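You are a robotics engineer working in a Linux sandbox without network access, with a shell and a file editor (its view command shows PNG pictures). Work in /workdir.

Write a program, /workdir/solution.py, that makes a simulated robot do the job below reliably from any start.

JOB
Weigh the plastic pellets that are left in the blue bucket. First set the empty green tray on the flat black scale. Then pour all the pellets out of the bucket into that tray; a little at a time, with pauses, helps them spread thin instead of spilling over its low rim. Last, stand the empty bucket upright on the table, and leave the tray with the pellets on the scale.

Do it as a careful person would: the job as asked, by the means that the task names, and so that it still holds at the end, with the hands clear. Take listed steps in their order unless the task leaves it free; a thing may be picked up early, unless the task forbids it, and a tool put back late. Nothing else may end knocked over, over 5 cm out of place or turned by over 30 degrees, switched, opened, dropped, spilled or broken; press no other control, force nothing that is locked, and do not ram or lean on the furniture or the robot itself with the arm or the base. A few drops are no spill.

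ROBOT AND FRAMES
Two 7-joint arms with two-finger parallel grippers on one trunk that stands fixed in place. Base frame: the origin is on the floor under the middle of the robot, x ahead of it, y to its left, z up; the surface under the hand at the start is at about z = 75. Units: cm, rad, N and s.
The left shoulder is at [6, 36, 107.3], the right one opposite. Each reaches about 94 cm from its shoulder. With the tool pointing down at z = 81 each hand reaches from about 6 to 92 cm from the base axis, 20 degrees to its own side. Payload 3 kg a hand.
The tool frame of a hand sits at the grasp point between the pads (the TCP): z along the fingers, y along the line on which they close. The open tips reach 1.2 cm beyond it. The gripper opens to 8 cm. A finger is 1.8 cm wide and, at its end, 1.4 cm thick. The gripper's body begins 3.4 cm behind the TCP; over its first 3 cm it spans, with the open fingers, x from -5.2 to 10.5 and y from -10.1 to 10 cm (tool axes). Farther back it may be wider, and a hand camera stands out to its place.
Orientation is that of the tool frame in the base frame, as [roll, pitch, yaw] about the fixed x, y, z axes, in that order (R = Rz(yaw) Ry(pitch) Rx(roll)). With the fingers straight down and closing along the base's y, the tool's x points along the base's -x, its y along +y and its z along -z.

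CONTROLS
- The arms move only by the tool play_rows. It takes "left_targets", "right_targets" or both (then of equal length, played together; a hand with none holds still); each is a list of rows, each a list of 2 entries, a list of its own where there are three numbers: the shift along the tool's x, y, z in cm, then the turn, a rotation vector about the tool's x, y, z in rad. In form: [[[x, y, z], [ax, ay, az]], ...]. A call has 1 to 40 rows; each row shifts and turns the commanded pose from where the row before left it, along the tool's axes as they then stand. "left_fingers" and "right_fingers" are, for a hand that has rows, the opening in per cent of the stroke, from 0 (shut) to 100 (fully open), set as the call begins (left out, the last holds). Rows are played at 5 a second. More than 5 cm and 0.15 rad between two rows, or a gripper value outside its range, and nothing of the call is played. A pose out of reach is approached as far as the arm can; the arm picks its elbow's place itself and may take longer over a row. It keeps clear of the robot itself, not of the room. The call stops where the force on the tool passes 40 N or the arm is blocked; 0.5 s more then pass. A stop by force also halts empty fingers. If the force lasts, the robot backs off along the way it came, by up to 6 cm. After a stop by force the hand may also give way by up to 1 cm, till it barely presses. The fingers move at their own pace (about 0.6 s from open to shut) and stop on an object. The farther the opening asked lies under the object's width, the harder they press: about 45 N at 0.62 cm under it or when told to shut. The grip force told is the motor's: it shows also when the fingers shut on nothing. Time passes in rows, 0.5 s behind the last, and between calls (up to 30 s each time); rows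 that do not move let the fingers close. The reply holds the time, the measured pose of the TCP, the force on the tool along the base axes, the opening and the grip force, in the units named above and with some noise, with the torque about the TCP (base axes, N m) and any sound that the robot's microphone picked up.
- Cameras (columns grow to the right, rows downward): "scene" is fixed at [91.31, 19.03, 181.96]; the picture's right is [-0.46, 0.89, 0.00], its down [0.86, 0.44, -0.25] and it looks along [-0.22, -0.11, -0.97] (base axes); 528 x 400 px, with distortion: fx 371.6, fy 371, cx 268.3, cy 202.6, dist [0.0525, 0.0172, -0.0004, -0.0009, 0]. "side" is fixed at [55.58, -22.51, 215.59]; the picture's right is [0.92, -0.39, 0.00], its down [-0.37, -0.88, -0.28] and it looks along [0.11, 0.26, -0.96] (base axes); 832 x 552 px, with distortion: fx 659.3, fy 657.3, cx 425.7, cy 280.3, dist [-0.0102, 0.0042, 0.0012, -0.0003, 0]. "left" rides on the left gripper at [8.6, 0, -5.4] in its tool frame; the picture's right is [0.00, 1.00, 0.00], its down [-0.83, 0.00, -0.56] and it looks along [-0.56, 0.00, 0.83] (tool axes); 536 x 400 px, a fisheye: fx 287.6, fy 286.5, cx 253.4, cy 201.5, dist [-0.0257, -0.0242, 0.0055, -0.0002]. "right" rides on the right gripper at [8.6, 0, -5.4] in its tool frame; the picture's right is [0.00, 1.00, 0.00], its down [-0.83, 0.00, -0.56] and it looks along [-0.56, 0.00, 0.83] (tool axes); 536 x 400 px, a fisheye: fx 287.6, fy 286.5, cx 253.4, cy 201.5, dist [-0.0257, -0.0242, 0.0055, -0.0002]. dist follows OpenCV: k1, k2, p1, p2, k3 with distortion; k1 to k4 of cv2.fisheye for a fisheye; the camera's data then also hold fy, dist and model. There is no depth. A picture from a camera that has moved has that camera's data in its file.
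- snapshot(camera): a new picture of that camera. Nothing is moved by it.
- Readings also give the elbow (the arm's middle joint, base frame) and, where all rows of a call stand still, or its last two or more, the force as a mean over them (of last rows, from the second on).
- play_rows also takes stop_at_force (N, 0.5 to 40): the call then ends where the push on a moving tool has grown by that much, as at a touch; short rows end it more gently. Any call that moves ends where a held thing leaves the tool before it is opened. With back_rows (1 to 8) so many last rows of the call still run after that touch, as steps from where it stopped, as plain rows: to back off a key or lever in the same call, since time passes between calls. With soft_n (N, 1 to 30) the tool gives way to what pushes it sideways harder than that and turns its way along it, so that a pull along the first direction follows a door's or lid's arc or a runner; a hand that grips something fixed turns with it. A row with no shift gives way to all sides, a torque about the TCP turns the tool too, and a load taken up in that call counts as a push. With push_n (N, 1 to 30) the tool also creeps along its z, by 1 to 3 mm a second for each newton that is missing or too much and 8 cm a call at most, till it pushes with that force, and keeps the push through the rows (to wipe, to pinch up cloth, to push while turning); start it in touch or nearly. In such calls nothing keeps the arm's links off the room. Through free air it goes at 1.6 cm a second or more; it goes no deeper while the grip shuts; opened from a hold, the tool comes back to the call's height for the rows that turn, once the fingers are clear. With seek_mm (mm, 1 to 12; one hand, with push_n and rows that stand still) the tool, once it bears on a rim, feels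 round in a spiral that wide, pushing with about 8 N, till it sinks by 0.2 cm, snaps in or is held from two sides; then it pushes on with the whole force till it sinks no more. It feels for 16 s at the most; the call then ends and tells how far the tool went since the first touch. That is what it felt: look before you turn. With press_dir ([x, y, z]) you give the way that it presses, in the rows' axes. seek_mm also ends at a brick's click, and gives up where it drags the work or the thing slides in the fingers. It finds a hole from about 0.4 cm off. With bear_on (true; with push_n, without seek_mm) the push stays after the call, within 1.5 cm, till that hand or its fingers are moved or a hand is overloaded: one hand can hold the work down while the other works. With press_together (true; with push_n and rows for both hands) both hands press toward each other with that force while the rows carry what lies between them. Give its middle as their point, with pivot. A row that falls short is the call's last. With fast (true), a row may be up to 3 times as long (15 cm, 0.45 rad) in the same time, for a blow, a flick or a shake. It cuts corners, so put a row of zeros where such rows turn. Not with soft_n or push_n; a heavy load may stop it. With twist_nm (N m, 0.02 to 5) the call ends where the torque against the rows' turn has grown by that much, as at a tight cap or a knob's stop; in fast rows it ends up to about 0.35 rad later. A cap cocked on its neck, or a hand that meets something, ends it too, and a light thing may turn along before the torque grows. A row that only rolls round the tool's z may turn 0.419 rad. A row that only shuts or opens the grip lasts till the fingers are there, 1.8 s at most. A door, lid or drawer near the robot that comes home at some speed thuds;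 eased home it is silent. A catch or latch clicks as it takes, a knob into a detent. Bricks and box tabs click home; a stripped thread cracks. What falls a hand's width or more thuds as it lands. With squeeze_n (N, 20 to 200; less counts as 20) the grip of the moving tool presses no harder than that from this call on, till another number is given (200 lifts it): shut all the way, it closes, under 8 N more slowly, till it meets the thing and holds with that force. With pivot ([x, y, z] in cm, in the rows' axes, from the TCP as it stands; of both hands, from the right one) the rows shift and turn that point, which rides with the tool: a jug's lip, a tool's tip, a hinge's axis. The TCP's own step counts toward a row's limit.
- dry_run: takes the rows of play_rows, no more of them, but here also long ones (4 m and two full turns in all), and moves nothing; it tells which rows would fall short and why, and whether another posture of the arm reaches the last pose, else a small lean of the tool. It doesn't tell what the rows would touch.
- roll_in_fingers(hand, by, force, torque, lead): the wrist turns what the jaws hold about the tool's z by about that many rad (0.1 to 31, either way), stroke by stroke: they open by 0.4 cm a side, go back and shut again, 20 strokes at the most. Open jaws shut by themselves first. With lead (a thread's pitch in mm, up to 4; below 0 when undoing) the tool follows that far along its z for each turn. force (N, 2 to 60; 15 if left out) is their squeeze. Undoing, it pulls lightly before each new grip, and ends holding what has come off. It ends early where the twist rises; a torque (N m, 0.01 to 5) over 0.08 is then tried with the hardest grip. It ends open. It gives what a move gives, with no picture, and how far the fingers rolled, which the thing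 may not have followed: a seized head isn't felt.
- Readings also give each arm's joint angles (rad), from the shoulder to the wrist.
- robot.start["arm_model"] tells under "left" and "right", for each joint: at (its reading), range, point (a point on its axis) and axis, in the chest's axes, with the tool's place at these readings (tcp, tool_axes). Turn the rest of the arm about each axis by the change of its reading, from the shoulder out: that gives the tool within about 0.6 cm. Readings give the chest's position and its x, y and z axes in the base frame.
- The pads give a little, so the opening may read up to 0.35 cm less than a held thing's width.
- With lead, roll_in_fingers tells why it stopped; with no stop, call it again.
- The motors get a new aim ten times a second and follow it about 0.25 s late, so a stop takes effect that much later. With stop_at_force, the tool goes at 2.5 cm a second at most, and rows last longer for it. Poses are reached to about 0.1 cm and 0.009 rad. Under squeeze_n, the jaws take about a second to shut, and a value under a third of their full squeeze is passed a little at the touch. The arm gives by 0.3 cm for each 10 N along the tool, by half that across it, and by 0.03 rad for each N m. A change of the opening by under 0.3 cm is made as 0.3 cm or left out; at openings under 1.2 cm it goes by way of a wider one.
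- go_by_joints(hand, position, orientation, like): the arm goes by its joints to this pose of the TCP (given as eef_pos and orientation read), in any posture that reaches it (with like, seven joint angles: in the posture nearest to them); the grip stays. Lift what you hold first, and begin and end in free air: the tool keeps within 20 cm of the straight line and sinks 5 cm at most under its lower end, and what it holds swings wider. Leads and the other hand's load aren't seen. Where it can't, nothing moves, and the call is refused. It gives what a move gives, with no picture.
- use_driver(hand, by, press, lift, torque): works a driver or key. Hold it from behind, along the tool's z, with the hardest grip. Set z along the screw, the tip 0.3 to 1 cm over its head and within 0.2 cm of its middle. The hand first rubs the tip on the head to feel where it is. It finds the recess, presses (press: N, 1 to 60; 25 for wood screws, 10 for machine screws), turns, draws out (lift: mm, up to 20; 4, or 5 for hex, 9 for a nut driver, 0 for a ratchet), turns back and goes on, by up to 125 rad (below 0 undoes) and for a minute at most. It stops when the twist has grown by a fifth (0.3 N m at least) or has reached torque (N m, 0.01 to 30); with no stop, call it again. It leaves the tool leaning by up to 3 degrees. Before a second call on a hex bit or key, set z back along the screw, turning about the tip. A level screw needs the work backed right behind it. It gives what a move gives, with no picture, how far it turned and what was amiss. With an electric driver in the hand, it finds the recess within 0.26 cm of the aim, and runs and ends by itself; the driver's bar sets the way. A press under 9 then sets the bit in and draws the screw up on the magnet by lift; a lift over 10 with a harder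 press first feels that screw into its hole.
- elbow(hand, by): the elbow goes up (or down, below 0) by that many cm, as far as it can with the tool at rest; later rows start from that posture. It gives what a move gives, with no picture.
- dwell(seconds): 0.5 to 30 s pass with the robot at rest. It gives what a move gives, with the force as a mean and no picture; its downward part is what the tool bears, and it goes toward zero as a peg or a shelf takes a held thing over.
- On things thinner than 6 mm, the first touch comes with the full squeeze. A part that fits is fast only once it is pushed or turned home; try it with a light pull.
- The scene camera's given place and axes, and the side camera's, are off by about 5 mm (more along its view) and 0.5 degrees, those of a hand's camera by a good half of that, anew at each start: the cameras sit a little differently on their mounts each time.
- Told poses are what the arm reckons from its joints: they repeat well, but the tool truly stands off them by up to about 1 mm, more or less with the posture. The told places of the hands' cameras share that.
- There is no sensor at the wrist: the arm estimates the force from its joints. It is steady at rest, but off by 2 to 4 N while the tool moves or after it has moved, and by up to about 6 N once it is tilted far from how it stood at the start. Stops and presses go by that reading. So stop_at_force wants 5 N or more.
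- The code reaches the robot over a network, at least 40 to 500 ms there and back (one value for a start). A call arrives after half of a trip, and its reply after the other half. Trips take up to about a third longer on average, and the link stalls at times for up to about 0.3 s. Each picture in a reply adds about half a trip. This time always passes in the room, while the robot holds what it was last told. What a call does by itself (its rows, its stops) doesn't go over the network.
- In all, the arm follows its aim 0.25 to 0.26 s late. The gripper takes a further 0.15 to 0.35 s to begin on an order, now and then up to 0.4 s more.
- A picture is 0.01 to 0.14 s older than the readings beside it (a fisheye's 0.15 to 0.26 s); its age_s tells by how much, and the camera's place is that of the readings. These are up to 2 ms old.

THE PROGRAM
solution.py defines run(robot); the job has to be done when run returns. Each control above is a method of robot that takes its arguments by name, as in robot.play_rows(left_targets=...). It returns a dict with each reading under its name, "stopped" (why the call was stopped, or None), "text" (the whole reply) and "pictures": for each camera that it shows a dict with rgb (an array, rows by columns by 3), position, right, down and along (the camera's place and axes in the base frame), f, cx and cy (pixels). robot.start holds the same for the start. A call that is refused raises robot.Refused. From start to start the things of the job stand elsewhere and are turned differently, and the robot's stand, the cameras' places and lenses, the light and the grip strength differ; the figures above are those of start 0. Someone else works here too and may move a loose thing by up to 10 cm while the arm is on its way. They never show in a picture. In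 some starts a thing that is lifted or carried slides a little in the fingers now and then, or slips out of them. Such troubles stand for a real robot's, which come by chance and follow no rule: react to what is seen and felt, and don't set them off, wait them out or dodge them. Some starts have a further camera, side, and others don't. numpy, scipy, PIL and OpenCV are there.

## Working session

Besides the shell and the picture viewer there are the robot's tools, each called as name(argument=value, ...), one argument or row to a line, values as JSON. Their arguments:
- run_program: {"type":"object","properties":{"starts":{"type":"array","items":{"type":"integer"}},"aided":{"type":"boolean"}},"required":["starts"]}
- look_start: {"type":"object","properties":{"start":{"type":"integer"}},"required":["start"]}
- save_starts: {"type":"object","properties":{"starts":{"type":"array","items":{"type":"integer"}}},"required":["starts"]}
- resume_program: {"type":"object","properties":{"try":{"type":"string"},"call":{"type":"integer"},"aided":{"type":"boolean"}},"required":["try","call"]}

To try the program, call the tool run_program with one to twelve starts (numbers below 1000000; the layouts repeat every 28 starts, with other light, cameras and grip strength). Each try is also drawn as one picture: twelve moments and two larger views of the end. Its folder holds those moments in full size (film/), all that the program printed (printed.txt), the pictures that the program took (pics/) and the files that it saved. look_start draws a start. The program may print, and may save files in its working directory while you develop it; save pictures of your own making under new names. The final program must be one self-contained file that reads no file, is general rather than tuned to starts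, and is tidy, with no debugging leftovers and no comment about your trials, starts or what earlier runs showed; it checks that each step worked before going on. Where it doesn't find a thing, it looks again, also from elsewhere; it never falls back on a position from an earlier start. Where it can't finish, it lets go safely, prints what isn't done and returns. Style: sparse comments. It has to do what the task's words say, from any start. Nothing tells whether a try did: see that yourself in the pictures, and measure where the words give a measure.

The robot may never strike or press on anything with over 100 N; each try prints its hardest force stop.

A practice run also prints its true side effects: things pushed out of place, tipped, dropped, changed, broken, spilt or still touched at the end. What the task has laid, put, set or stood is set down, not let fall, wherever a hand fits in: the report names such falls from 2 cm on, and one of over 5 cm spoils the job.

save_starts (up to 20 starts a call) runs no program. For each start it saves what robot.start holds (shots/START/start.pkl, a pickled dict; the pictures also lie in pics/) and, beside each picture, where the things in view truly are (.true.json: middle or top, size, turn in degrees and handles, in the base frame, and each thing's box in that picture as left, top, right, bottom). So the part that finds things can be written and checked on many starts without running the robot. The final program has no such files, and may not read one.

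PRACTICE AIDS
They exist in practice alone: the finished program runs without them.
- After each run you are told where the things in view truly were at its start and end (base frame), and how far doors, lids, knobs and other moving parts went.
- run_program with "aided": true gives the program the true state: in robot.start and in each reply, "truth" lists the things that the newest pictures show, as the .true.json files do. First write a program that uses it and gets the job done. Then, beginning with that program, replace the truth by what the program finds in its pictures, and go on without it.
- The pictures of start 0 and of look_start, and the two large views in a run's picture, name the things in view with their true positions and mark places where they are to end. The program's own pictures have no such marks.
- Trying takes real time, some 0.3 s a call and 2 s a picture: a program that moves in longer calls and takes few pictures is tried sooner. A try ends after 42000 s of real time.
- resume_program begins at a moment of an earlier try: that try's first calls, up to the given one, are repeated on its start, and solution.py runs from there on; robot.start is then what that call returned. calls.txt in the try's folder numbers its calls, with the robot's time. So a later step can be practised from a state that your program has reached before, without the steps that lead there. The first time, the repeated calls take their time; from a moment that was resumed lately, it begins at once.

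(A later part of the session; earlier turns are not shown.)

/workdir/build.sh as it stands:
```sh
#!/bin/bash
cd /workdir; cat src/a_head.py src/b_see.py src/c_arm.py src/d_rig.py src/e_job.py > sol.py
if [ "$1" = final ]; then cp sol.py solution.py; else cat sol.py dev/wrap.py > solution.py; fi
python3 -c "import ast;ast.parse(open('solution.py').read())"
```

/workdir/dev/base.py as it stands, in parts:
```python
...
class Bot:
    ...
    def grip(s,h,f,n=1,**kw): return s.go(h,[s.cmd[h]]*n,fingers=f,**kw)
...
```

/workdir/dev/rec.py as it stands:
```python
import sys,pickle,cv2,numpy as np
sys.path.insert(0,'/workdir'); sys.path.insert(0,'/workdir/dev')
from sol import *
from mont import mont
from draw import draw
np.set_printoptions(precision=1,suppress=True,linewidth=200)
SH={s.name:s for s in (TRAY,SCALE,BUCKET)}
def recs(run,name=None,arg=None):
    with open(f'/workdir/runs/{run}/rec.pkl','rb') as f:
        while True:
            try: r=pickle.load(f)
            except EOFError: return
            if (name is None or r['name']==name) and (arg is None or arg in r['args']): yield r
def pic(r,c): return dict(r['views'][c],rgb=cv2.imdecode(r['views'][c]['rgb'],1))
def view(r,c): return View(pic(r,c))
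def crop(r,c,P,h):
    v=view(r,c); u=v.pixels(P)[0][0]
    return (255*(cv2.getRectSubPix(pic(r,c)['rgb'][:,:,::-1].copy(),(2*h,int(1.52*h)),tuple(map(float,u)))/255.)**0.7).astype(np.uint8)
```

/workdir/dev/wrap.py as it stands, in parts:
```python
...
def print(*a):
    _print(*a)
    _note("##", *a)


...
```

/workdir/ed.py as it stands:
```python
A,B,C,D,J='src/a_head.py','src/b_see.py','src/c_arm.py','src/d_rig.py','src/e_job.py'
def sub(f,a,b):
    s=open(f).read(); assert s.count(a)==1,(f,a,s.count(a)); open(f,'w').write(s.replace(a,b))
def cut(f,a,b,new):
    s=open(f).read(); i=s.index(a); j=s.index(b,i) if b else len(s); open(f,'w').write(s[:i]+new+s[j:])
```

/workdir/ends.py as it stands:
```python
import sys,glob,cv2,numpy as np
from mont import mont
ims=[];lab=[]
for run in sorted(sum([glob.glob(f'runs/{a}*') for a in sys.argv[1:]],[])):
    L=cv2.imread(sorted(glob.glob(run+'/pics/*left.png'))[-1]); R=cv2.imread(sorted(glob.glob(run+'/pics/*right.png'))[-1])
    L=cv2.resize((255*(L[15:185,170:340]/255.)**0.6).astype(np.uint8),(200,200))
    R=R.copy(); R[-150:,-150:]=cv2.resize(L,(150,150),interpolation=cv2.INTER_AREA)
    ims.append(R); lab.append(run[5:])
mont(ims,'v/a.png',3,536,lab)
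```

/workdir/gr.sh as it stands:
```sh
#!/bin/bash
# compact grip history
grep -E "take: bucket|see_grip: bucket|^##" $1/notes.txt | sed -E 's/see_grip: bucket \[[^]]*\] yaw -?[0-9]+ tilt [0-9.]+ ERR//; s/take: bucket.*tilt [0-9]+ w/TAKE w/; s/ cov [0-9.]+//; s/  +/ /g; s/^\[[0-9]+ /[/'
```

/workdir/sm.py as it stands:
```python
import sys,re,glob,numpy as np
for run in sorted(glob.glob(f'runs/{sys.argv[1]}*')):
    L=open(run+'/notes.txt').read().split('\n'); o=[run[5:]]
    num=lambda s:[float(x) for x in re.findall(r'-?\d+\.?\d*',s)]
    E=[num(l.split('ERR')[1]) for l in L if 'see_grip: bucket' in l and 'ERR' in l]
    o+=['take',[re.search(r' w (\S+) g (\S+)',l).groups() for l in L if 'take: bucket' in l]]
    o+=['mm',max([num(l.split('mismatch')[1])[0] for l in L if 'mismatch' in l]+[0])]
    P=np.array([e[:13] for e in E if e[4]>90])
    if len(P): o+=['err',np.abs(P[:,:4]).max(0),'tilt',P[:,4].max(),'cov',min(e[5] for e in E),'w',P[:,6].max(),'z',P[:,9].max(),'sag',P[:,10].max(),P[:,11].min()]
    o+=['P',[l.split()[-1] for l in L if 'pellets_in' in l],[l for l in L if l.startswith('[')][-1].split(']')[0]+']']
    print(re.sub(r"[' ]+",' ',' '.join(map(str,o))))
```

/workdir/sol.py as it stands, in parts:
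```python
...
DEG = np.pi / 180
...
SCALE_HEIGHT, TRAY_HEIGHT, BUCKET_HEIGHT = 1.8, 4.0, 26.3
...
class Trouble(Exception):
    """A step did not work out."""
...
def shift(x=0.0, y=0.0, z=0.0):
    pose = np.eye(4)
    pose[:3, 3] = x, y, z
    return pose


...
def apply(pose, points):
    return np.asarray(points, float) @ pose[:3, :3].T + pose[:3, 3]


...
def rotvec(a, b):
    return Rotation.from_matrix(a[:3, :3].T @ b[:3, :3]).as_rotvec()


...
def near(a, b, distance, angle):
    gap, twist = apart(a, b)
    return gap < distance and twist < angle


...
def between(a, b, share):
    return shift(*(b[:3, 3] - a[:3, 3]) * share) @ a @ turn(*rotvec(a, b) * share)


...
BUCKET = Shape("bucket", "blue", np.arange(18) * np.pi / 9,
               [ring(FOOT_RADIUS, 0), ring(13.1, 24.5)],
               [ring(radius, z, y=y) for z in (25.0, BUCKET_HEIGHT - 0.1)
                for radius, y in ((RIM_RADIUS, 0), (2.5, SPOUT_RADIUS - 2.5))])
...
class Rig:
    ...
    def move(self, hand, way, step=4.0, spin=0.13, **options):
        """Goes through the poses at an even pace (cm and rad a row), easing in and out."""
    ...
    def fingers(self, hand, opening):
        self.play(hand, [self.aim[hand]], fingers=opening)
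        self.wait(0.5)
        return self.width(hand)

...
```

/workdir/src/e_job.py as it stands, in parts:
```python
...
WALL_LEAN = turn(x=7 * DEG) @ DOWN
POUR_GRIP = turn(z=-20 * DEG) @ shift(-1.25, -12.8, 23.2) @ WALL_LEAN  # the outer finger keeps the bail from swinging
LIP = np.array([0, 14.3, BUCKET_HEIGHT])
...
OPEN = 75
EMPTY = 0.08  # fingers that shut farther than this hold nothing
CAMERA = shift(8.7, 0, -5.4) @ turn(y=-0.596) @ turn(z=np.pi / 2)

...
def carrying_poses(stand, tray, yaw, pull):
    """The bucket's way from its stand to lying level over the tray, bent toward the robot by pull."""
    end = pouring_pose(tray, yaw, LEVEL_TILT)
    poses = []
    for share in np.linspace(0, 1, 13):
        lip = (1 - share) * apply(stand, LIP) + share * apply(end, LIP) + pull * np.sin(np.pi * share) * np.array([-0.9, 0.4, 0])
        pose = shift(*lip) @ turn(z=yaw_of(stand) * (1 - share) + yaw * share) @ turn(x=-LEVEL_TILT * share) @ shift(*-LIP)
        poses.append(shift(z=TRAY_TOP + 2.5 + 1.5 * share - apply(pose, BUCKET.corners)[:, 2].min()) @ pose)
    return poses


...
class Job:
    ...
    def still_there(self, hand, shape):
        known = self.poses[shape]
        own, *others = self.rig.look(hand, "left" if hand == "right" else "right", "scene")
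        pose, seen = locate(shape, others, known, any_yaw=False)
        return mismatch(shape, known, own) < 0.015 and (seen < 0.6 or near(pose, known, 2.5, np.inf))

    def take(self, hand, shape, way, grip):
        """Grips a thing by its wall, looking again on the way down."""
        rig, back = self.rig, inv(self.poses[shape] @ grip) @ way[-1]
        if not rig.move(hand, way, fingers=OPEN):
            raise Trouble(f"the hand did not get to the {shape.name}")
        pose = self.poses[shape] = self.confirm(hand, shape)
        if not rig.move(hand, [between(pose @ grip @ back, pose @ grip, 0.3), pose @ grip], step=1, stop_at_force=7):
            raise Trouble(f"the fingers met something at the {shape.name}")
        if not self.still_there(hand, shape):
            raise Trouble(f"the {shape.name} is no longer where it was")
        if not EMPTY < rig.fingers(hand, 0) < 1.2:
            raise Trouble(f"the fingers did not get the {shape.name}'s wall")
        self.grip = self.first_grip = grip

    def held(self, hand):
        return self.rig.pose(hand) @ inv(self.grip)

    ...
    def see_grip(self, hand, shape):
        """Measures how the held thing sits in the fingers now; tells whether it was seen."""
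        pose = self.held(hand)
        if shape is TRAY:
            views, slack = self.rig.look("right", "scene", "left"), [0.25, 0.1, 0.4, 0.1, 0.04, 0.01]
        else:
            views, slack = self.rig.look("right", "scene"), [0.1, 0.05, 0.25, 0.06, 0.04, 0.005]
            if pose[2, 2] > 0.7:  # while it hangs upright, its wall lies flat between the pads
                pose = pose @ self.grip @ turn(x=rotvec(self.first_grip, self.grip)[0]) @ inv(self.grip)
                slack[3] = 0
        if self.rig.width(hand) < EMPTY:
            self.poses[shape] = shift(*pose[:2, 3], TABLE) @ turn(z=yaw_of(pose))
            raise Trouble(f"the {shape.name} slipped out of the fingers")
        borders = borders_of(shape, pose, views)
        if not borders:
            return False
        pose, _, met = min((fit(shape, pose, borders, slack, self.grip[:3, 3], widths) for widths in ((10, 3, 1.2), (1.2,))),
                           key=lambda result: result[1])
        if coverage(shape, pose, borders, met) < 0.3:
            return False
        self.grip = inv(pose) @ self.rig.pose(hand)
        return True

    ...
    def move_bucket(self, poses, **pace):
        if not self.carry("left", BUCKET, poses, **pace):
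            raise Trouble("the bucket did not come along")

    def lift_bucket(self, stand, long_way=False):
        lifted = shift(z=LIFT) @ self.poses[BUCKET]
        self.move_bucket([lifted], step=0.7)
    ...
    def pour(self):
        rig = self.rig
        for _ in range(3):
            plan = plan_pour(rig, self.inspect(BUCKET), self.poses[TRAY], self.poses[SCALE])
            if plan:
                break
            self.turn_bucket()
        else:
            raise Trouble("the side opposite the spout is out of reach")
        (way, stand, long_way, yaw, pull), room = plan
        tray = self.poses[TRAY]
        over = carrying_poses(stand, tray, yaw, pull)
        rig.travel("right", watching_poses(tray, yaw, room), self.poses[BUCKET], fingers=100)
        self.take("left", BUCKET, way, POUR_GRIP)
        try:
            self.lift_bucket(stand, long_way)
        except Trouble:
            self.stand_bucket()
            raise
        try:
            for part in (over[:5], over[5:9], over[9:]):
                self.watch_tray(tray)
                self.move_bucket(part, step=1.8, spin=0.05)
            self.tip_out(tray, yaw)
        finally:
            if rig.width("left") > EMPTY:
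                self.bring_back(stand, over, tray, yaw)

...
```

```bash
cd /workdir && python3 - <<'E'
from ed import *
s=open(J).read().replace("-12.8, 23.2)","-12.85, 23.45)"); open(J,'w').write(s)
sub(J,"EMPTY = 0.08  # fingers that shut farther than this hold nothing\n","EMPTY, WALL = 0.08, 0.66  # between these widths the fingers hold a plain wall\n")
sub(J,"if pose[2, 2] > 0.7:  # while it hangs upright, its wall lies flat between the pads","if pose[2, 2] > 0.7 and self.rig.width(hand) < WALL:  # it hangs with its wall flat between the pads")
sub(J,"TRAY_TOP + 2.5 + 1.5 * share -","TRAY_TOP + 6 - 2 * share -")
sub(J,"(over[:5], over[5:9], over[9:])","(over[:2], over[2:5], over[5:9], over[9:])")
sub(J,'''            raise Trouble("the bucket did not come along")
''','''            raise Trouble("the bucket did not come along")
        if self.held("left")[2, 2] > 0.4 and (self.rig.width("left") > WALL or self.grip[2, 3] > BUCKET_HEIGHT - 1):
            raise Trouble("the bucket has slid down to its rim")
''')
sub(J,'''        if not rig.move(hand, [between(pose @ grip @ back, pose @ grip, 0.3), pose @ grip], step=1, stop_at_force=7):
''','''        rig.move(hand, [between(pose @ grip @ back, pose @ grip, 0.3), pose @ grip], step=1, stop_at_force=7)
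        if not near(rig.pose(hand), pose @ grip, 0.6, 0.07):
''')
E
./build.sh; cat > /tmp/a.py <<'E'
import sys; sys.path.insert(0,'/workdir/dev')
from rec import *
class R:
    def __init__(s,r): s.r=r
    def look(s,*c): return [view(s.r,k) for k in c]
    def pose(s,h): return s.r['hands'][h]
    def width(s,h): return s.r['width'][h]
j=Job.__new__(Job); j.poses={}
for r in recs('015_start47','see_grip','bucket'):
    if r['n']==57: j.grip=j.first_grip=r['grip']
    if r['n']>75: break
    j.rig=R(r); ok=j.see_grip('left',BUCKET); p=j.held('left'); t=r['truth']['bucket']
    print(r['n'],ok,apply(p,[0,0,13.22])-t['centre'],np.arccos(p[2,2])/DEG,t['tilt'],j.grip[:3,3],rotvec(j.first_grip,j.grip)/DEG)
E
python3 /tmp/a.py; cat > pl.sh <<'E'
(python3 dev/p1.py 0 > /tmp/o1 & python3 dev/p1.py 1 > /tmp/o2; wait; sort -n /tmp/o1 /tmp/o2 | sed -E 's/^([0-9]+) [^|]*\|[^]]*\] -?[0-9]+ -?[0-9]+/\1:/; s/ watch ([0-9]+) [^F]*/ w\1 /' | tr -s ' ' | tr '\n' ';')
E
bash pl.sh; python3 ends.py 015
```

```text
57 True [-0.3  0.1  0.1] 2.3634442246555993 1 [ -5.6 -11.6  23.1] [-0.8 -2.1 -0.4]
61 True [-0.7  0.3 -0.2] 3.318168808341167 2 [ -5.7 -11.6  23.3] [-1.2 -5.3 -0.9]
65 True [0.8 0.  0.4] 43.67810847005662 44 [ -5.8 -12.   25. ] [-17.7  -8.3  -0.3]
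69 True [ 0.6 -0.3 -0.1] 19.15837593202648 19 [ -5.8 -12.1  25.6] [-21.2  -9.4  -0.2]
73 True [ 0.6 -0.2 -0.2] 6.172516600123646 7 [ -5.7 -12.   26. ] [-5.3 -8.4 -1.1]
0: | [0. 0.] 0 0 w67 ;1: | [0. 0.] 0 0 w69 ;2: | [0. 0.] 0 0 w59 ;3: | [0. 0.] 0 0 w58 ;4: | [0. 0.] 0 0 w55 ;5: | [0. 0.] 15 0 w70 ;6: | [0. 0.] -7 0 w24 ;7: TURN [ -5.6 -11.6 23.4] [57.9 44.4] 0 | [0. 0.] 0 0 w59 ;8: | [0. 0.] 0 0 w52 ;9: | [0. 0.] 0 0 w55 ;10: | [0. 0.] -7 0 w24 ;11: | [0. 0.] 0 0 w52 ;12: | [0. 0.] 0 0 w60 ;13: TURN [ -5.6 -11.6 23.4] [57.6 25.4] 0 | [0. 0.] 0 0 w56 ;14: | [0. 0.] 7 0 w64 ;15: | [0. 0.] -15 0 w8 ;16: | [0. 0.] 0 0 w63 ;17: TURN [ 8.3 9.8 23.4] [56.6 37.1] 0 | [0. 0.] 7 0 w64 ;18: | [0. 0.] -7 0 w21 ;19: | [0. 0.] 0 0 w60 ;20: | [0. 0.] 7 0 w69 ;21: TURN [ 8.3 9.8 23.4] [57.3 30.2] 0 | [0. 0.] 0 8 w27 ;22: TURN [11.1 6.4 23.4] [48.1 29.6] 0 | [0. 0.] 0 0 w39 ;23: | [0. 0.] -15 0 w4 ;24: | [0. 0.] 15 16 w67 ;25: | [0. 0.] 0 0 w66 ;26: | [0. 0.] 0 0 w65 ;27: | [0. 0.] 0 0 w38 ;
```

View /workdir/v/a.png

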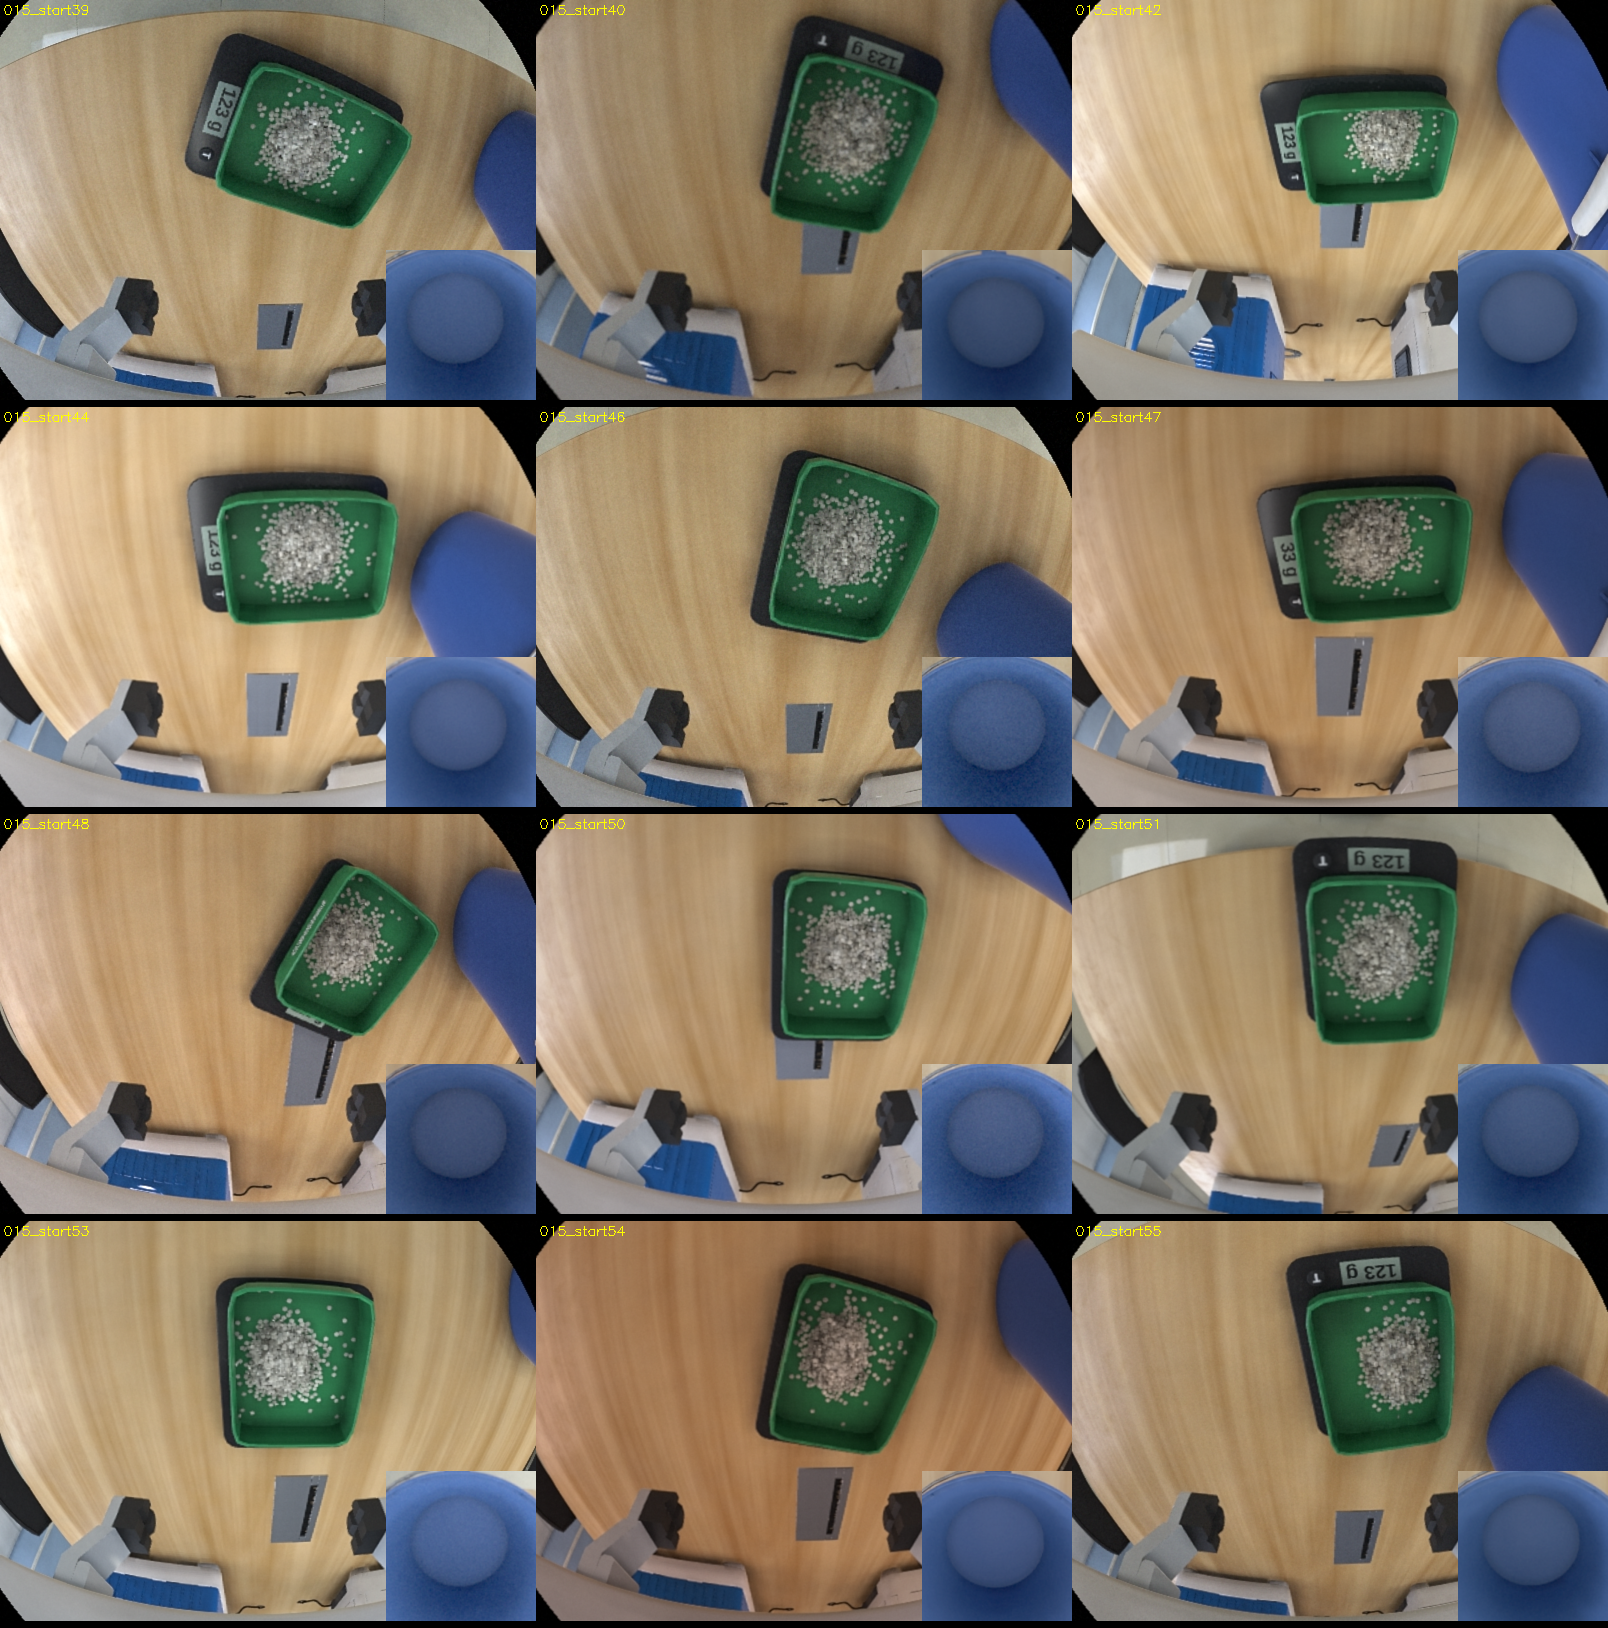

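run_program(
  starts=[56,57,58,59,60,61,62,63,64,69,73,80],
  aided=true,
)

```text
start 56: the program ran to its end; ended at 341 s after 272 calls; force stops 0; side effects: none; picture: runs/016_start56/film.png
truly, at the start (base frame, cm): finished parts tray middle [73.0, -23.0, 77.0], turned 0.0 degrees; pellet scale middle [73.1, 9.5, 75.9], turned 91.0 degrees; bucket middle [75.0, 35.0, 88.2], turned 0.0 degrees; aisle row first table top top [144.0, 7.0, 75.0], turned 0.0 degrees; bucket handle middle [75.0, 21.7, 98.8], turned to 93.0 degrees (shut 93.0, open -93.0); pellet scale tare button middle [81.6, 15.1, 76.9], slid to -0.0 (shut 0.0, open 0.2)
truly, at the end (base frame, cm): finished parts tray middle [71.6, 9.7, 78.8], turned 1.0 degrees; pellet scale middle [73.1, 9.5, 75.9], turned 91.0 degrees; bucket middle [75.3, 43.3, 88.2], turned 10.0 degrees; aisle row first table top top [144.0, 7.0, 75.0], turned 0.0 degrees; bucket handle middle [77.5, 30.2, 98.8], turned to 93.0 degrees (shut 93.0, open -93.0); pellet scale tare button middle [81.6, 15.1, 76.9], slid to -0.0 (shut 0.0, open 0.2)
truly, parts that move: bucket handle turns from 93 (shut) to -93 (open) degrees: 93 at the start, 92.7 to 93 on the way, 93 at the end; pellet scale tare button slides from 0 (shut) to 2 (open) mm: -0 at the start, -0 to -0 on the way, -0 at the end
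Starting over: the fingers did not get the bucket's wall
Starting over: the fingers did not get the bucket's wall
Starting over: the fingers did not get the bucket's wall
Starting over: the fingers did not get the bucket's wall
Starting over: the fingers did not get the bucket's wall
Starting over: the fingers did not get the bucket's wall
Starting over: the fingers did not get the bucket's wall
Starting over: the fingers did not get the bucket's wall
Starting over: the fingers did not get the bucket's wall
Starting over: the fingers did not get the bucket's wall
Not done: all pellets in the tray; bucket upright on the table

start 57: the program ran to its end; ended at 350 s after 272 calls; force stops 0; side effects: none; picture: runs/016_start57/film.png
truly, at the start (base frame, cm): finished parts tray middle [73.0, -28.0, 77.0], turned 0.0 degrees; pellet scale middle [75.0, -2.0, 75.9], turned 90.0 degrees; bucket middle [63.3, 29.9, 88.2], turned 85.0 degrees; aisle row first table top top [144.0, 2.0, 75.0], turned 0.0 degrees; bucket handle middle [76.5, 28.7, 98.8], turned to 93.0 degrees (shut 93.0, open -93.0)
truly, at the end (base frame, cm): finished parts tray middle [73.6, -2.0, 78.8], turned 0.0 degrees; pellet scale middle [75.0, -2.0, 75.9], turned 90.0 degrees; bucket middle [54.8, 33.7, 88.2], turned 85.0 degrees; aisle row first table top top [144.0, 2.0, 75.0], turned 0.0 degrees; bucket handle middle [68.0, 32.7, 98.8], turned to 93.0 degrees (shut 93.0, open -93.0); pellet scale tare button middle [83.6, 3.5, 76.9], slid to -0.0 (shut 0.0, open 0.2)
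truly, parts that move: bucket handle turns from 93 (shut) to -93 (open) degrees: 93 at the start, 92.6 to 93 on the way, 93 at the end; pellet scale tare button slides from 0 (shut) to 2 (open) mm: -0 at the start, -0 to -0 on the way, -0 at the end
Starting over: the fingers did not get the bucket's wall
Starting over: the fingers did not get the bucket's wall
Starting over: the fingers did not get the bucket's wall
Starting over: the fingers did not get the bucket's wall
Starting over: the fingers did not get the bucket's wall
Starting over: the fingers did not get the bucket's wall
Starting over: the fingers did not get the bucket's wall
Starting over: the fingers did not get the bucket's wall
Starting over: the fingers did not get the bucket's wall
Starting over: the fingers did not get the bucket's wall
Not done: all pellets in the tray; bucket upright on the table

start 58: the program ran to its end; ended at 403 s after 272 calls; force stops 0; side effects: none; picture: runs/016_start58/film.png
truly, at the start (base frame, cm): finished parts tray middle [73.0, -28.0, 77.0], turned 0.0 degrees; pellet scale middle [65.7, 3.0, 75.9], turned 73.0 degrees; bucket middle [75.0, 30.0, 88.2], turned 0.0 degrees; aisle row first table top top [144.0, 2.0, 75.0], turned 0.0 degrees; bucket handle middle [75.0, 16.7, 98.8], turned to 93.0 degrees (shut 93.0, open -93.0); pellet scale tare button middle [75.5, 5.8, 76.9], slid to -0.0 (shut 0.0, open 0.2)
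truly, at the end (base frame, cm): finished parts tray middle [64.4, 3.7, 78.8], turned -18.0 degrees; pellet scale middle [65.7, 3.0, 75.9], turned 73.0 degrees; bucket middle [74.3, 37.3, 88.2], turned 11.0 degrees; aisle row first table top top [144.0, 2.0, 75.0], turned 0.0 degrees; bucket handle middle [76.9, 24.3, 98.8], turned to 93.0 degrees (shut 93.0, open -93.0); pellet scale tare button middle [75.5, 5.8, 76.9], slid to -0.0 (shut 0.0, open 0.2)
truly, parts that move: bucket handle turns from 93 (shut) to -93 (open) degrees: 93 at the start, 92.7 to 93 on the way, 93 at the end; pellet scale tare button slides from 0 (shut) to 2 (open) mm: -0 at the start, -0 to -0 on the way, -0 at the end
Starting over: the fingers did not get the bucket's wall
Starting over: the fingers did not get the bucket's wall
Starting over: the fingers did not get the bucket's wall
Starting over: the fingers did not get the bucket's wall
Starting over: the fingers did not get the bucket's wall
Starting over: the fingers did not get the bucket's wall
Starting over: the fingers did not get the bucket's wall
Starting over: the fingers did not get the bucket's wall
Starting over: the fingers did not get the bucket's wall
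Starting over: the fingers did not get the bucket's wall
Not done: all pellets in the tray; bucket upright on the table

start 59: the program ran to its end; ended at 437 s after 272 calls; force stops 0; side effects: none; picture: runs/016_start59/film.png
truly, at the start (base frame, cm): finished parts tray middle [68.0, -33.0, 77.0], turned 0.0 degrees; pellet scale middle [70.0, -7.0, 75.9], turned 90.0 degrees; bucket middle [58.7, 20.0, 88.2], turned -85.0 degrees; aisle row first table top top [139.0, -3.0, 75.0], turned 0.0 degrees; bucket handle middle [45.5, 18.9, 98.8], turned to 93.0 degrees (shut 93.0, open -93.0); pellet scale tare button middle [78.6, -1.5, 76.9], slid to -0.0 (shut 0.0, open 0.2)
truly, at the end (base frame, cm): finished parts tray middle [68.2, -6.7, 78.8], turned 1.0 degrees; pellet scale middle [70.0, -7.0, 75.9], turned 90.0 degrees; bucket middle [68.7, 18.3, 88.2], turned -82.0 degrees; aisle row first table top top [139.0, -3.0, 75.0], turned 0.0 degrees; bucket handle middle [55.5, 16.4, 98.8], turned to 93.0 degrees (shut 93.0, open -93.0)
truly, parts that move: bucket handle turns from 93 (shut) to -93 (open) degrees: 93 at the start, 92.7 to 93 on the way, 93 at the end; pellet scale tare button slides from 0 (shut) to 2 (open) mm: -0 at the start, -0 to -0 on the way, -0 at the end
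Starting over: the fingers did not get the bucket's wall
Starting over: the fingers did not get the bucket's wall
Starting over: the fingers did not get the bucket's wall
Starting over: the fingers did not get the bucket's wall
Starting over: the fingers did not get the bucket's wall
Starting over: the fingers did not get the bucket's wall
Starting over: the fingers did not get the bucket's wall
Starting over: the fingers did not get the bucket's wall
Starting over: the fingers did not get the bucket's wall
Starting over: the fingers did not get the bucket's wall
Not done: all pellets in the tray; bucket upright on the table

start 60: the program ran to its end; ended at 356 s after 272 calls; force stops 0; side effects: none; picture: runs/016_start60/film.png
truly, at the start (base frame, cm): finished parts tray middle [73.0, -28.0, 77.0], turned 0.0 degrees; pellet scale middle [62.0, 1.3, 75.9], turned -1.0 degrees; bucket middle [75.0, 30.0, 88.2], turned 0.0 degrees; aisle row first table top top [144.0, 2.0, 75.0], turned 0.0 degrees; bucket handle middle [75.0, 16.7, 98.8], turned to 93.0 degrees (shut 93.0, open -93.0); pellet scale tare button middle [67.4, -7.4, 76.9], slid to -0.0 (shut 0.0, open 0.2)
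truly, at the end (base frame, cm): finished parts tray middle [62.3, 3.3, 78.8], turned 88.0 degrees; pellet scale middle [62.0, 1.3, 75.9], turned -1.0 degrees; bucket middle [75.4, 36.9, 88.2], turned 7.0 degrees; aisle row first table top top [144.0, 2.0, 75.0], turned 0.0 degrees; bucket handle middle [77.0, 23.8, 98.8], turned to 93.0 degrees (shut 93.0, open -93.0); pellet scale tare button middle [67.4, -7.4, 76.9], slid to -0.0 (shut 0.0, open 0.2)
truly, parts that move: bucket handle turns from 93 (shut) to -93 (open) degrees: 93 at the start, 92.9 to 93 on the way, 93 at the end; pellet scale tare button slides from 0 (shut) to 2 (open) mm: -0 at the start, -0 to -0 on the way, -0 at the end
Starting over: the fingers did not get the bucket's wall
Starting over: the fingers did not get the bucket's wall
Starting over: the fingers did not get the bucket's wall
Starting over: the fingers did not get the bucket's wall
Starting over: the fingers did not get the bucket's wall
Starting over: the fingers did not get the bucket's wall
Starting over: the fingers did not get the bucket's wall
Starting over: the fingers did not get the bucket's wall
Starting over: the fingers did not get the bucket's wall
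Starting over: the fingers did not get the bucket's wall
Not done: all pellets in the tray; bucket upright on the table

start 61: the program ran to its end; ended at 331 s after 320 calls; force stops 0; side effects: none; picture: runs/016_start61/film.png
truly, at the start (base frame, cm): finished parts tray middle [63.0, -28.0, 77.0], turned 0.0 degrees; pellet scale middle [80.8, 2.7, 75.9], turned -115.0 degrees; bucket middle [65.0, 30.0, 88.2], turned 0.0 degrees; aisle row first table top top [134.0, 2.0, 75.0], turned 0.0 degrees; bucket handle middle [65.0, 16.7, 98.8], turned to 93.0 degrees (shut 93.0, open -93.0)
truly, at the end (base frame, cm): finished parts tray middle [82.6, 1.9, 78.8], turned -25.0 degrees; pellet scale middle [80.8, 2.7, 75.9], turned -114.0 degrees; bucket middle [63.8, 31.6, 88.2], turned 0.0 degrees; aisle row first table top top [134.0, 2.0, 75.0], turned 0.0 degrees; bucket handle middle [63.7, 18.4, 98.8], turned to 93.0 degrees (shut 93.0, open -93.0); pellet scale tare button middle [70.7, 1.3, 76.9], slid to -0.0 (shut 0.0, open 0.2)
truly, parts that move: bucket handle turns from 93 (shut) to -93 (open) degrees: 93 at the start, 75.7 to 93 on the way, 93 at the end; pellet scale tare button slides from 0 (shut) to 2 (open) mm: -0 at the start, -0 to -0 on the way, -0 at the end
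Starting over: the bucket has slid down to its rim
Starting over: the fingers did not get the bucket's wall
Starting over: the fingers did not get the bucket's wall
Starting over: the fingers did not get the bucket's wall
Done.

start 62: the program ran to its end; ended at 317 s after 272 calls; force stops 0; side effects: none; picture: runs/016_start62/film.png
truly, at the start (base frame, cm): finished parts tray middle [68.0, -28.0, 77.0], turned 0.0 degrees; pellet scale middle [52.4, 1.1, 75.9], turned -55.0 degrees; bucket middle [70.0, 30.0, 88.2], turned 0.0 degrees; aisle row first table top top [139.0, 2.0, 75.0], turned 0.0 degrees; bucket handle middle [70.0, 16.7, 98.8], turned to 93.0 degrees (shut 93.0, open -93.0); pellet scale tare button middle [48.5, -8.3, 76.9], slid to -0.0 (shut 0.0, open 0.2)
truly, at the end (base frame, cm): finished parts tray middle [53.7, 2.0, 78.8], turned 34.0 degrees; pellet scale middle [52.4, 1.1, 75.9], turned -55.0 degrees; bucket middle [71.5, 40.4, 88.2], turned 8.0 degrees; aisle row first table top top [139.0, 2.0, 75.0], turned 0.0 degrees; bucket handle middle [73.3, 27.3, 98.8], turned to 93.0 degrees (shut 93.0, open -93.0)
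truly, parts that move: bucket handle turns from 93 (shut) to -93 (open) degrees: 93 at the start, 92.9 to 93 on the way, 93 at the end; pellet scale tare button slides from 0 (shut) to 2 (open) mm: -0 at the start, -0 to -0 on the way, -0 at the end
Starting over: the fingers did not get the bucket's wall
Starting over: the fingers did not get the bucket's wall
Starting over: the fingers did not get the bucket's wall
Starting over: the fingers did not get the bucket's wall
Starting over: the fingers did not get the bucket's wall
Starting over: the fingers did not get the bucket's wall
Starting over: the fingers did not get the bucket's wall
Starting over: the fingers did not get the bucket's wall
Starting over: the fingers did not get the bucket's wall
Starting over: the fingers did not get the bucket's wall
Not done: all pellets in the tray; bucket upright on the table

start 63: the program ran to its end; ended at 517 s after 274 calls; force stops 0; side effects: none; picture: runs/016_start63/film.png
truly, at the start (base frame, cm): finished parts tray middle [68.0, -23.0, 77.0], turned 0.0 degrees; pellet scale middle [78.6, 13.4, 75.9], turned 92.0 degrees; bucket middle [53.9, 44.4, 88.2], turned 160.0 degrees; aisle row first table top top [139.0, 7.0, 75.0], turned 0.0 degrees; bucket handle middle [58.4, 56.9, 98.8], turned to 93.0 degrees (shut 93.0, open -93.0)
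truly, at the end (base frame, cm): finished parts tray middle [77.3, 13.1, 78.8], turned 2.0 degrees; pellet scale middle [78.6, 13.4, 75.9], turned 92.0 degrees; bucket middle [50.9, 39.2, 88.2], turned 164.0 degrees; aisle row first table top top [139.0, 7.0, 75.0], turned 0.0 degrees; bucket handle middle [54.5, 52.0, 98.8], turned to 93.0 degrees (shut 93.0, open -93.0)
truly, parts that move: bucket handle turns from 93 (shut) to -93 (open) degrees: 93 at the start, 92.8 to 93 on the way, 93 at the end; pellet scale tare button slides from 0 (shut) to 2 (open) mm: -0 at the start, -0 to -0 on the way, -0 at the end
  !![43] right hand out of reach, approached as far as the arm can: row 3 (row 3: the arm is stretched; short by 1.2 cm
Starting over: the fingers did not get the bucket's wall
Starting over: the fingers did not get the bucket's wall
Starting over: the fingers did not get the bucket's wall
Starting over: the fingers did not get the bucket's wall
Starting over: the fingers did not get the bucket's wall
Starting over: the fingers did not get the bucket's wall
Starting over: the fingers did not get the bucket's wall
Starting over: the fingers did not get the bucket's wall
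Starting over: the fingers did not get the bucket's wall
Starting over: the fingers did not get the bucket's wall
Not done: all pellets in the tray; bucket upright on the table

start 64: the program ran to its end; ended at 235 s after 223 calls; force stops 0; side effects: none; picture: runs/016_start64/film.png
truly, at the start (base frame, cm): finished parts tray middle [68.0, -23.0, 77.0], turned 0.0 degrees; pellet scale middle [59.3, 7.6, 75.9], turned -86.0 degrees; bucket middle [70.0, 35.0, 88.2], turned 0.0 degrees; aisle row first table top top [139.0, 7.0, 75.0], turned 0.0 degrees; bucket handle middle [70.0, 21.7, 98.8], turned to 93.0 degrees (shut 93.0, open -93.0); pellet scale tare button middle [51.1, 1.5, 76.9], slid to -0.0 (shut 0.0, open 0.2)
truly, at the end (base frame, cm): finished parts tray middle [61.4, 7.9, 78.8], turned 4.0 degrees; pellet scale middle [59.3, 7.6, 75.9], turned -86.0 degrees; bucket middle [69.9, 35.8, 88.2], turned 0.0 degrees; aisle row first table top top [139.0, 7.0, 75.0], turned 0.0 degrees; bucket handle middle [69.7, 22.5, 98.8], turned to 93.0 degrees (shut 93.0, open -93.0); pellet scale tare button middle [51.1, 1.5, 76.9], slid to -0.0 (shut 0.0, open 0.2)
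truly, parts that move: bucket handle turns from 93 (shut) to -93 (open) degrees: 93 at the start, 86.7 to 93 on the way, 93 at the end; pellet scale tare button slides from 0 (shut) to 2 (open) mm: -0 at the start, -0 to -0 on the way, -0 at the end
Starting over: the fingers did not get the bucket's wall
Done.

start 69: the program ran to its end; ended at 406 s after 272 calls; force stops 0; side effects: none; picture: runs/016_start69/film.png
truly, at the start (base frame, cm): finished parts tray middle [68.0, -28.0, 77.0], turned 0.0 degrees; pellet scale middle [70.0, -2.0, 75.9], turned 90.0 degrees; bucket middle [57.6, 25.4, 88.2], turned 174.0 degrees; aisle row first table top top [139.0, 2.0, 75.0], turned 0.0 degrees; bucket handle middle [59.1, 38.6, 98.8], turned to 93.0 degrees (shut 93.0, open -93.0); pellet scale tare button middle [78.6, 3.5, 76.9], slid to -0.0 (shut 0.0, open 0.2)
truly, at the end (base frame, cm): finished parts tray middle [68.3, -1.9, 78.8], turned 0.0 degrees; pellet scale middle [70.0, -2.0, 75.9], turned 90.0 degrees; bucket middle [56.1, 18.6, 88.2], turned 179.0 degrees; aisle row first table top top [139.0, 2.0, 75.0], turned 0.0 degrees; bucket handle middle [56.2, 31.9, 98.8], turned to 93.0 degrees (shut 93.0, open -93.0)
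truly, parts that move: bucket handle turns from 93 (shut) to -93 (open) degrees: 93 at the start, 92.7 to 93 on the way, 93 at the end; pellet scale tare button slides from 0 (shut) to 2 (open) mm: -0 at the start, -0 to -0 on the way, -0 at the end
Starting over: the fingers did not get the bucket's wall
Starting over: the fingers did not get the bucket's wall
Starting over: the fingers did not get the bucket's wall
Starting over: the fingers did not get the bucket's wall
Starting over: the fingers did not get the bucket's wall
Starting over: the fingers did not get the bucket's wall
Starting over: the fingers did not get the bucket's wall
Starting over: the fingers did not get the bucket's wall
Starting over: the fingers did not get the bucket's wall
Starting over: the fingers did not get the bucket's wall
Not done: all pellets in the tray; bucket upright on the table

start 73: the program ran to its end; ended at 244 s after 225 calls; force stops 0; side effects: none; picture: runs/016_start73/film.png
truly, at the start (base frame, cm): finished parts tray middle [68.0, -23.0, 77.0], turned 0.0 degrees; pellet scale middle [68.2, 8.2, 75.9], turned 0.0 degrees; bucket middle [56.6, 37.1, 88.2], turned -170.0 degrees; aisle row first table top top [139.0, 7.0, 75.0], turned 0.0 degrees; bucket handle middle [54.2, 50.2, 98.8], turned to 93.0 degrees (shut 93.0, open -93.0); pellet scale tare button middle [73.7, -0.4, 76.9], slid to -0.0 (shut 0.0, open 0.2)
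truly, at the end (base frame, cm): finished parts tray middle [68.0, 9.6, 78.8], turned 90.0 degrees; pellet scale middle [68.2, 8.2, 75.9], turned 0.0 degrees; bucket middle [56.7, 36.8, 88.2], turned 0.0 degrees; aisle row first table top top [139.0, 7.0, 75.0], turned 0.0 degrees; bucket handle middle [56.7, 23.5, 98.8], turned to 93.0 degrees (shut 93.0, open -93.0); pellet scale tare button middle [73.7, -0.4, 76.9], slid to -0.0 (shut 0.0, open 0.2)
truly, parts that move: bucket handle turns from 93 (shut) to -93 (open) degrees: 93 at the start, 86.7 to 93 on the way, 93 at the end; pellet scale tare button slides from 0 (shut) to 2 (open) mm: -0 at the start, -0 to -0 on the way, -0 at the end
Done.

start 80: the program ran to its end; ended at 535 s after 369 calls; force stops 0; side effects: none; picture: runs/016_start80/film.png
truly, at the start (base frame, cm): finished parts tray middle [68.0, -28.0, 77.0], turned 0.0 degrees; pellet scale middle [86.6, 0.8, 75.9], turned 178.0 degrees; bucket middle [70.0, 30.0, 88.2], turned 0.0 degrees; aisle row first table top top [139.0, 2.0, 75.0], turned 0.0 degrees; bucket handle middle [70.0, 16.7, 98.8], turned to 93.0 degrees (shut 93.0, open -93.0)
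truly, at the end (base frame, cm): finished parts tray middle [86.9, -1.5, 78.8], turned 89.0 degrees; pellet scale middle [86.6, 0.8, 75.9], turned 178.0 degrees; bucket middle [69.6, 34.1, 88.2], turned -2.0 degrees; aisle row first table top top [139.0, 2.0, 75.0], turned 0.0 degrees; bucket handle middle [69.0, 20.8, 98.8], turned to 93.0 degrees (shut 93.0, open -93.0); pellet scale tare button middle [81.4, 9.6, 76.9], slid to -0.0 (shut 0.0, open 0.2)
truly, parts that move: bucket handle turns from 93 (shut) to -93 (open) degrees: 93 at the start, 87 to 93 on the way, 93 at the end; pellet scale tare button slides from 0 (shut) to 2 (open) mm: -0 at the start, -0 to -0 on the way, -0 at the end
Starting over: the fingers did not get the bucket's wall
Starting over: the fingers did not get the bucket's wall
Starting over: the fingers did not get the bucket's wall
Starting over: the fingers did not get the bucket's wall
Starting over: the fingers did not get the bucket's wall
Starting over: the fingers did not get the bucket's wall
Starting over: the fingers did not get the bucket's wall
Done.
```

```bash
cd /workdir && python3 sm.py 016
```

```text
016_start56 take [] mm 0.0 P [] [267 332s]
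016_start57 take [] mm 0.0 P [] [267 342s]
016_start58 take [] mm 0.0 P [] [267 393s]
016_start59 take [] mm 0.0 P [] [267 426s]
016_start60 take [] mm 0.0 P [] [267 346s]
016_start61 take [( 0.4 , 41.8 ), ( 0.4 , 41.6 )] mm 0.0 err [0.5 0.2 0.3 1. ] tilt 138.0 cov 0.58 w 0.4 z 25.0 sag 2.0 -2.0 P [ 0 , 0 , 0.55 ] [320 331s]
016_start62 take [] mm 0.0 P [] [267 310s]
016_start63 take [] mm 0.0 P [] [269 505s]
016_start64 take [( 0.39 , 39.5 )] mm 0.0 err [0.3 1.2 0.8 1. ] tilt 137.0 cov 0.75 w 0.4 z 24.9 sag 3.0 -2.0 P [ 0 , 0 , 0.62 ] [223 235s]
016_start69 take [] mm 0.002 P [] [267 397s]
016_start73 take [( 0.4 , 43.0 ), ( 0.4 , 42.9 )] mm 0.0 err [0.5 0.4 0.2 1. ] tilt 139.0 cov 0.54 w 0.4 z 23.9 sag 3.0 -1.0 P [ 0 , 0 , 0.58 ] [225 244s]
016_start80 take [( 0.4 , 43.2 )] mm 0.001 err [0.8 0.4 0.3 1. ] tilt 138.0 cov 0.62 w 0.4 z 24.0 sag 2.0 -2.0 P [ 0 , 0 , 0.58 ] [369 534s]
```

```bash
cd /workdir && python3 - <<'E'
import glob,re
for f in sorted(glob.glob('runs/01[456]*/log.txt')):
    o=[]
    for l in open(f):
        if "'left_fingers': 0}" in l:
            m=re.findall(r'\[([^]]*)\]',l); w=l.split(']')[3].split()[0]; o.append(f"{m[0].split()[-1]}:{w}")
    print(f[5:-8],*o[:6])
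E
```

```text
014_start10 98.13:0.38
014_start15 98.16:0.39
014_start17 98.14:0.41 98.14:0.41
014_start21 98.18:0.4 98.19:0.4
014_start24 98.23:0.4
014_start9 98.23:0.48
015_start39 98.22:0.42
015_start40 98.17:0.4
015_start42 98.19:0.4
015_start44 98.19:0.38
015_start46 98.18:0.45
015_start47 98.21:0.4 98.2:0.4
015_start48 98.18:0.42
015_start50 98.19:0.38 98.24:0.38
015_start51 98.24:0.4
015_start53 98.19:0.39
015_start54 98.2:0.38
015_start55 98.17:0.39
016_start56 98.48:2.0 98.38:2.0 98.51:1.97 98.54:1.97 98.52:2.0 98.56:2.0
016_start57 98.39:2.01 98.45:2.01 98.47:1.97 98.49:1.94 98.45:1.97 98.49:2.01
016_start58 98.49:2.0 98.49:2.0 98.53:2.0 98.48:2.0 98.52:1.96 98.5:2.0
016_start59 98.43:1.97 98.51:1.97 98.48:1.99 98.56:1.99 98.6:1.94 98.7:1.94
016_start60 98.42:2.01 98.43:2.01 98.49:2.01 98.43:2.01 98.55:2.01 98.49:2.04
016_start61 98.33:0.4 98.44:1.96 98.44:1.95 98.42:1.96 98.41:0.4
016_start62 98.49:1.99 98.47:1.99 98.46:1.99 98.47:1.99 98.45:1.99 98.4:1.99
016_start63 98.42:1.97 98.37:2.01 98.44:1.97 98.39:1.97 98.4:2.01 98.49:1.97
016_start64 98.44:2.01 98.42:0.39
016_start69 98.4:1.99 98.44:1.99 98.48:1.99 98.52:1.95 98.53:1.95 98.56:1.95
016_start73 98.44:0.4 98.31:0.4
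016_start80 98.45:1.98 98.41:2.01 98.4:1.98 98.41:2.01 98.44:2.01 98.36:1.98
```

```bash
cd /workdir && python3 - <<'E'
from ed import *
s=open(J).read().replace("-12.85, 23.45)","-12.8, 23.2)"); open(J,'w').write(s)
cut(J,"        rig.move(hand, [between(pose @ grip @ back","        self.grip = self.first_grip = grip",'''        goal = pose @ grip
        if not rig.move(hand, [between(goal @ back, goal, 0.3), goal @ shift(z=-0.4)], step=1, stop_at_force=7):
            raise Trouble(f"the fingers met something at the {shape.name}")
        if not self.still_there(hand, shape):
            raise Trouble(f"the {shape.name} is no longer where it was")
        for depth in (0, 0.15, 0.3):  # the bucket's bail stops a finger that is not deep enough
            rig.move(hand, [goal @ shift(z=depth)], step=0.1)
            if rig.fingers(hand, 0) < WALL:
                break
            rig.fingers(hand, OPEN)
        if not EMPTY < rig.width(hand) < WALL:
            raise Trouble(f"the fingers did not get the {shape.name}'s wall")
''')
E
./build.sh; ./gr.sh runs/016_start61 | head -9 | cut -c1-130;  ./gr.sh runs/016_start61 | sed -n 12,18p | cut -c1-130; sed -n '42,44p' runs/016_start63/log.txt | cut -c1-200; grep -h "take: tray" runs/01[456]*/notes.txt | grep -oE " w [0-9.]+" | sort | uniq -c | tr '\n' ' '
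```

```text
[62s] TAKE w 0.4 g 41.8 bail [-5.9 0.6 -1.6]
[65s] [-0.1 0.4 1.4] -0 tilt 4 w 0.45 grip [ -5.6 -11.5 24.1] [-0. -2. -0.] bail [-5.8 0.9 -1. ]
[67s] [-0.2 0.5 0.9] -0 tilt 4 w 0.45 grip [ -5.6 -11.5 24.5] [-0. -2. -1.] bail [-5.8 0.8 -1. ]
[71s] [0.4 0.3 0.4] -0 tilt 29 w 0.72 grip [ -5.6 -11.6 25.7] [-19. -2. -0.] bail [-5.8 1.1 0.3]
[76s] [0.1 0.2 0. ] -0 tilt 4 w 0.73 grip [ -5.7 -11.7 26.2] [-20. -3. -1.] bail [-5.8 1.2 0.3]
[79s] [-0.1 -0. -0.5] 0 tilt 3 w 0.73 grip [ -5.7 -11.7 26.4] [-21. -4. -1.] bail [-5.8 1.1 0.3]
## Starting over: the bucket has slid down to its rim
## Starting over: the fingers did not get the bucket's wall
## Starting over: the fingers did not get the bucket's wall
[198s] [-0.5 -0.2 0.4] 0 tilt 2 w 0.39 grip [ -5.6 -11.7 24. ] [-1. -3. -0.] bail [-5.8 0.7 -1.1]
[200s] [-0.4 0.1 0.5] 0 tilt 3 w 0.4 grip [ -5.6 -11.7 24.2] [-0. -3. -1.] bail [-5.8 0.7 -1.2]
[204s] [0.1 0.1 0.2] 0 tilt 9 w 0.39 grip [ -5.6 -11.7 24.9] [ 1. -1. -0.] bail [-5.8 0.8 -1.1]
[208s] [-0. -0.1 -0.3] -1 tilt 31 w 0.39 grip [ -5.5 -11.7 25.1] [ 0. -1. -0.] bail [-5.8 0.7 -1.1]
[213s] [-0.2 -0.3 -0.1] -1 tilt 59 w 0.39 grip [ -5.5 -11.7 25.1] [ 0. -2. -1.] bail [-5.9 0.8 -1. ]
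[217s] [-0.1 -0. 0.1] -0 tilt 87 w 0.4 grip [ -5.5 -11.7 24.9] [ 1. -2. -1.] bail [-5.8 0.8 -1.1]
[221s] [0. 0.1 0.3] -0 tilt 95 w 0.4 grip [ -5.5 -11.7 24.6] [-0. -1. -1.] bail [-5.7 1.2 -2.7]
42 snapshot {'camera': 'left'} 73.0
43 play_rows {'right_targets': 6} 78.2 [73.85, 1.51, 107.76] [-0.5, -0.6, -0.4] [-0.07, 0.03, 0.05] 7.99 0.1 [0.511, 0.997, -0.01, 0.504, 0.002, 1.642, 0.506]
44 go_by_joints {'hand': 'right', 'position': [55, -28, 120], 'orientation': [3.141592653589793, 0, 3.141592653589793], 'like': [0.22078, -0.03526, 0.08447, 1.87466, 0.00419, 1.30184, 0.30386]} 81.9
      7  w 0.29      12  w 0.3       5  w 0.31       2  w 0.32       2  w 0.37       1  w 0.46       1  w 0.49       1  w 0.53 
```

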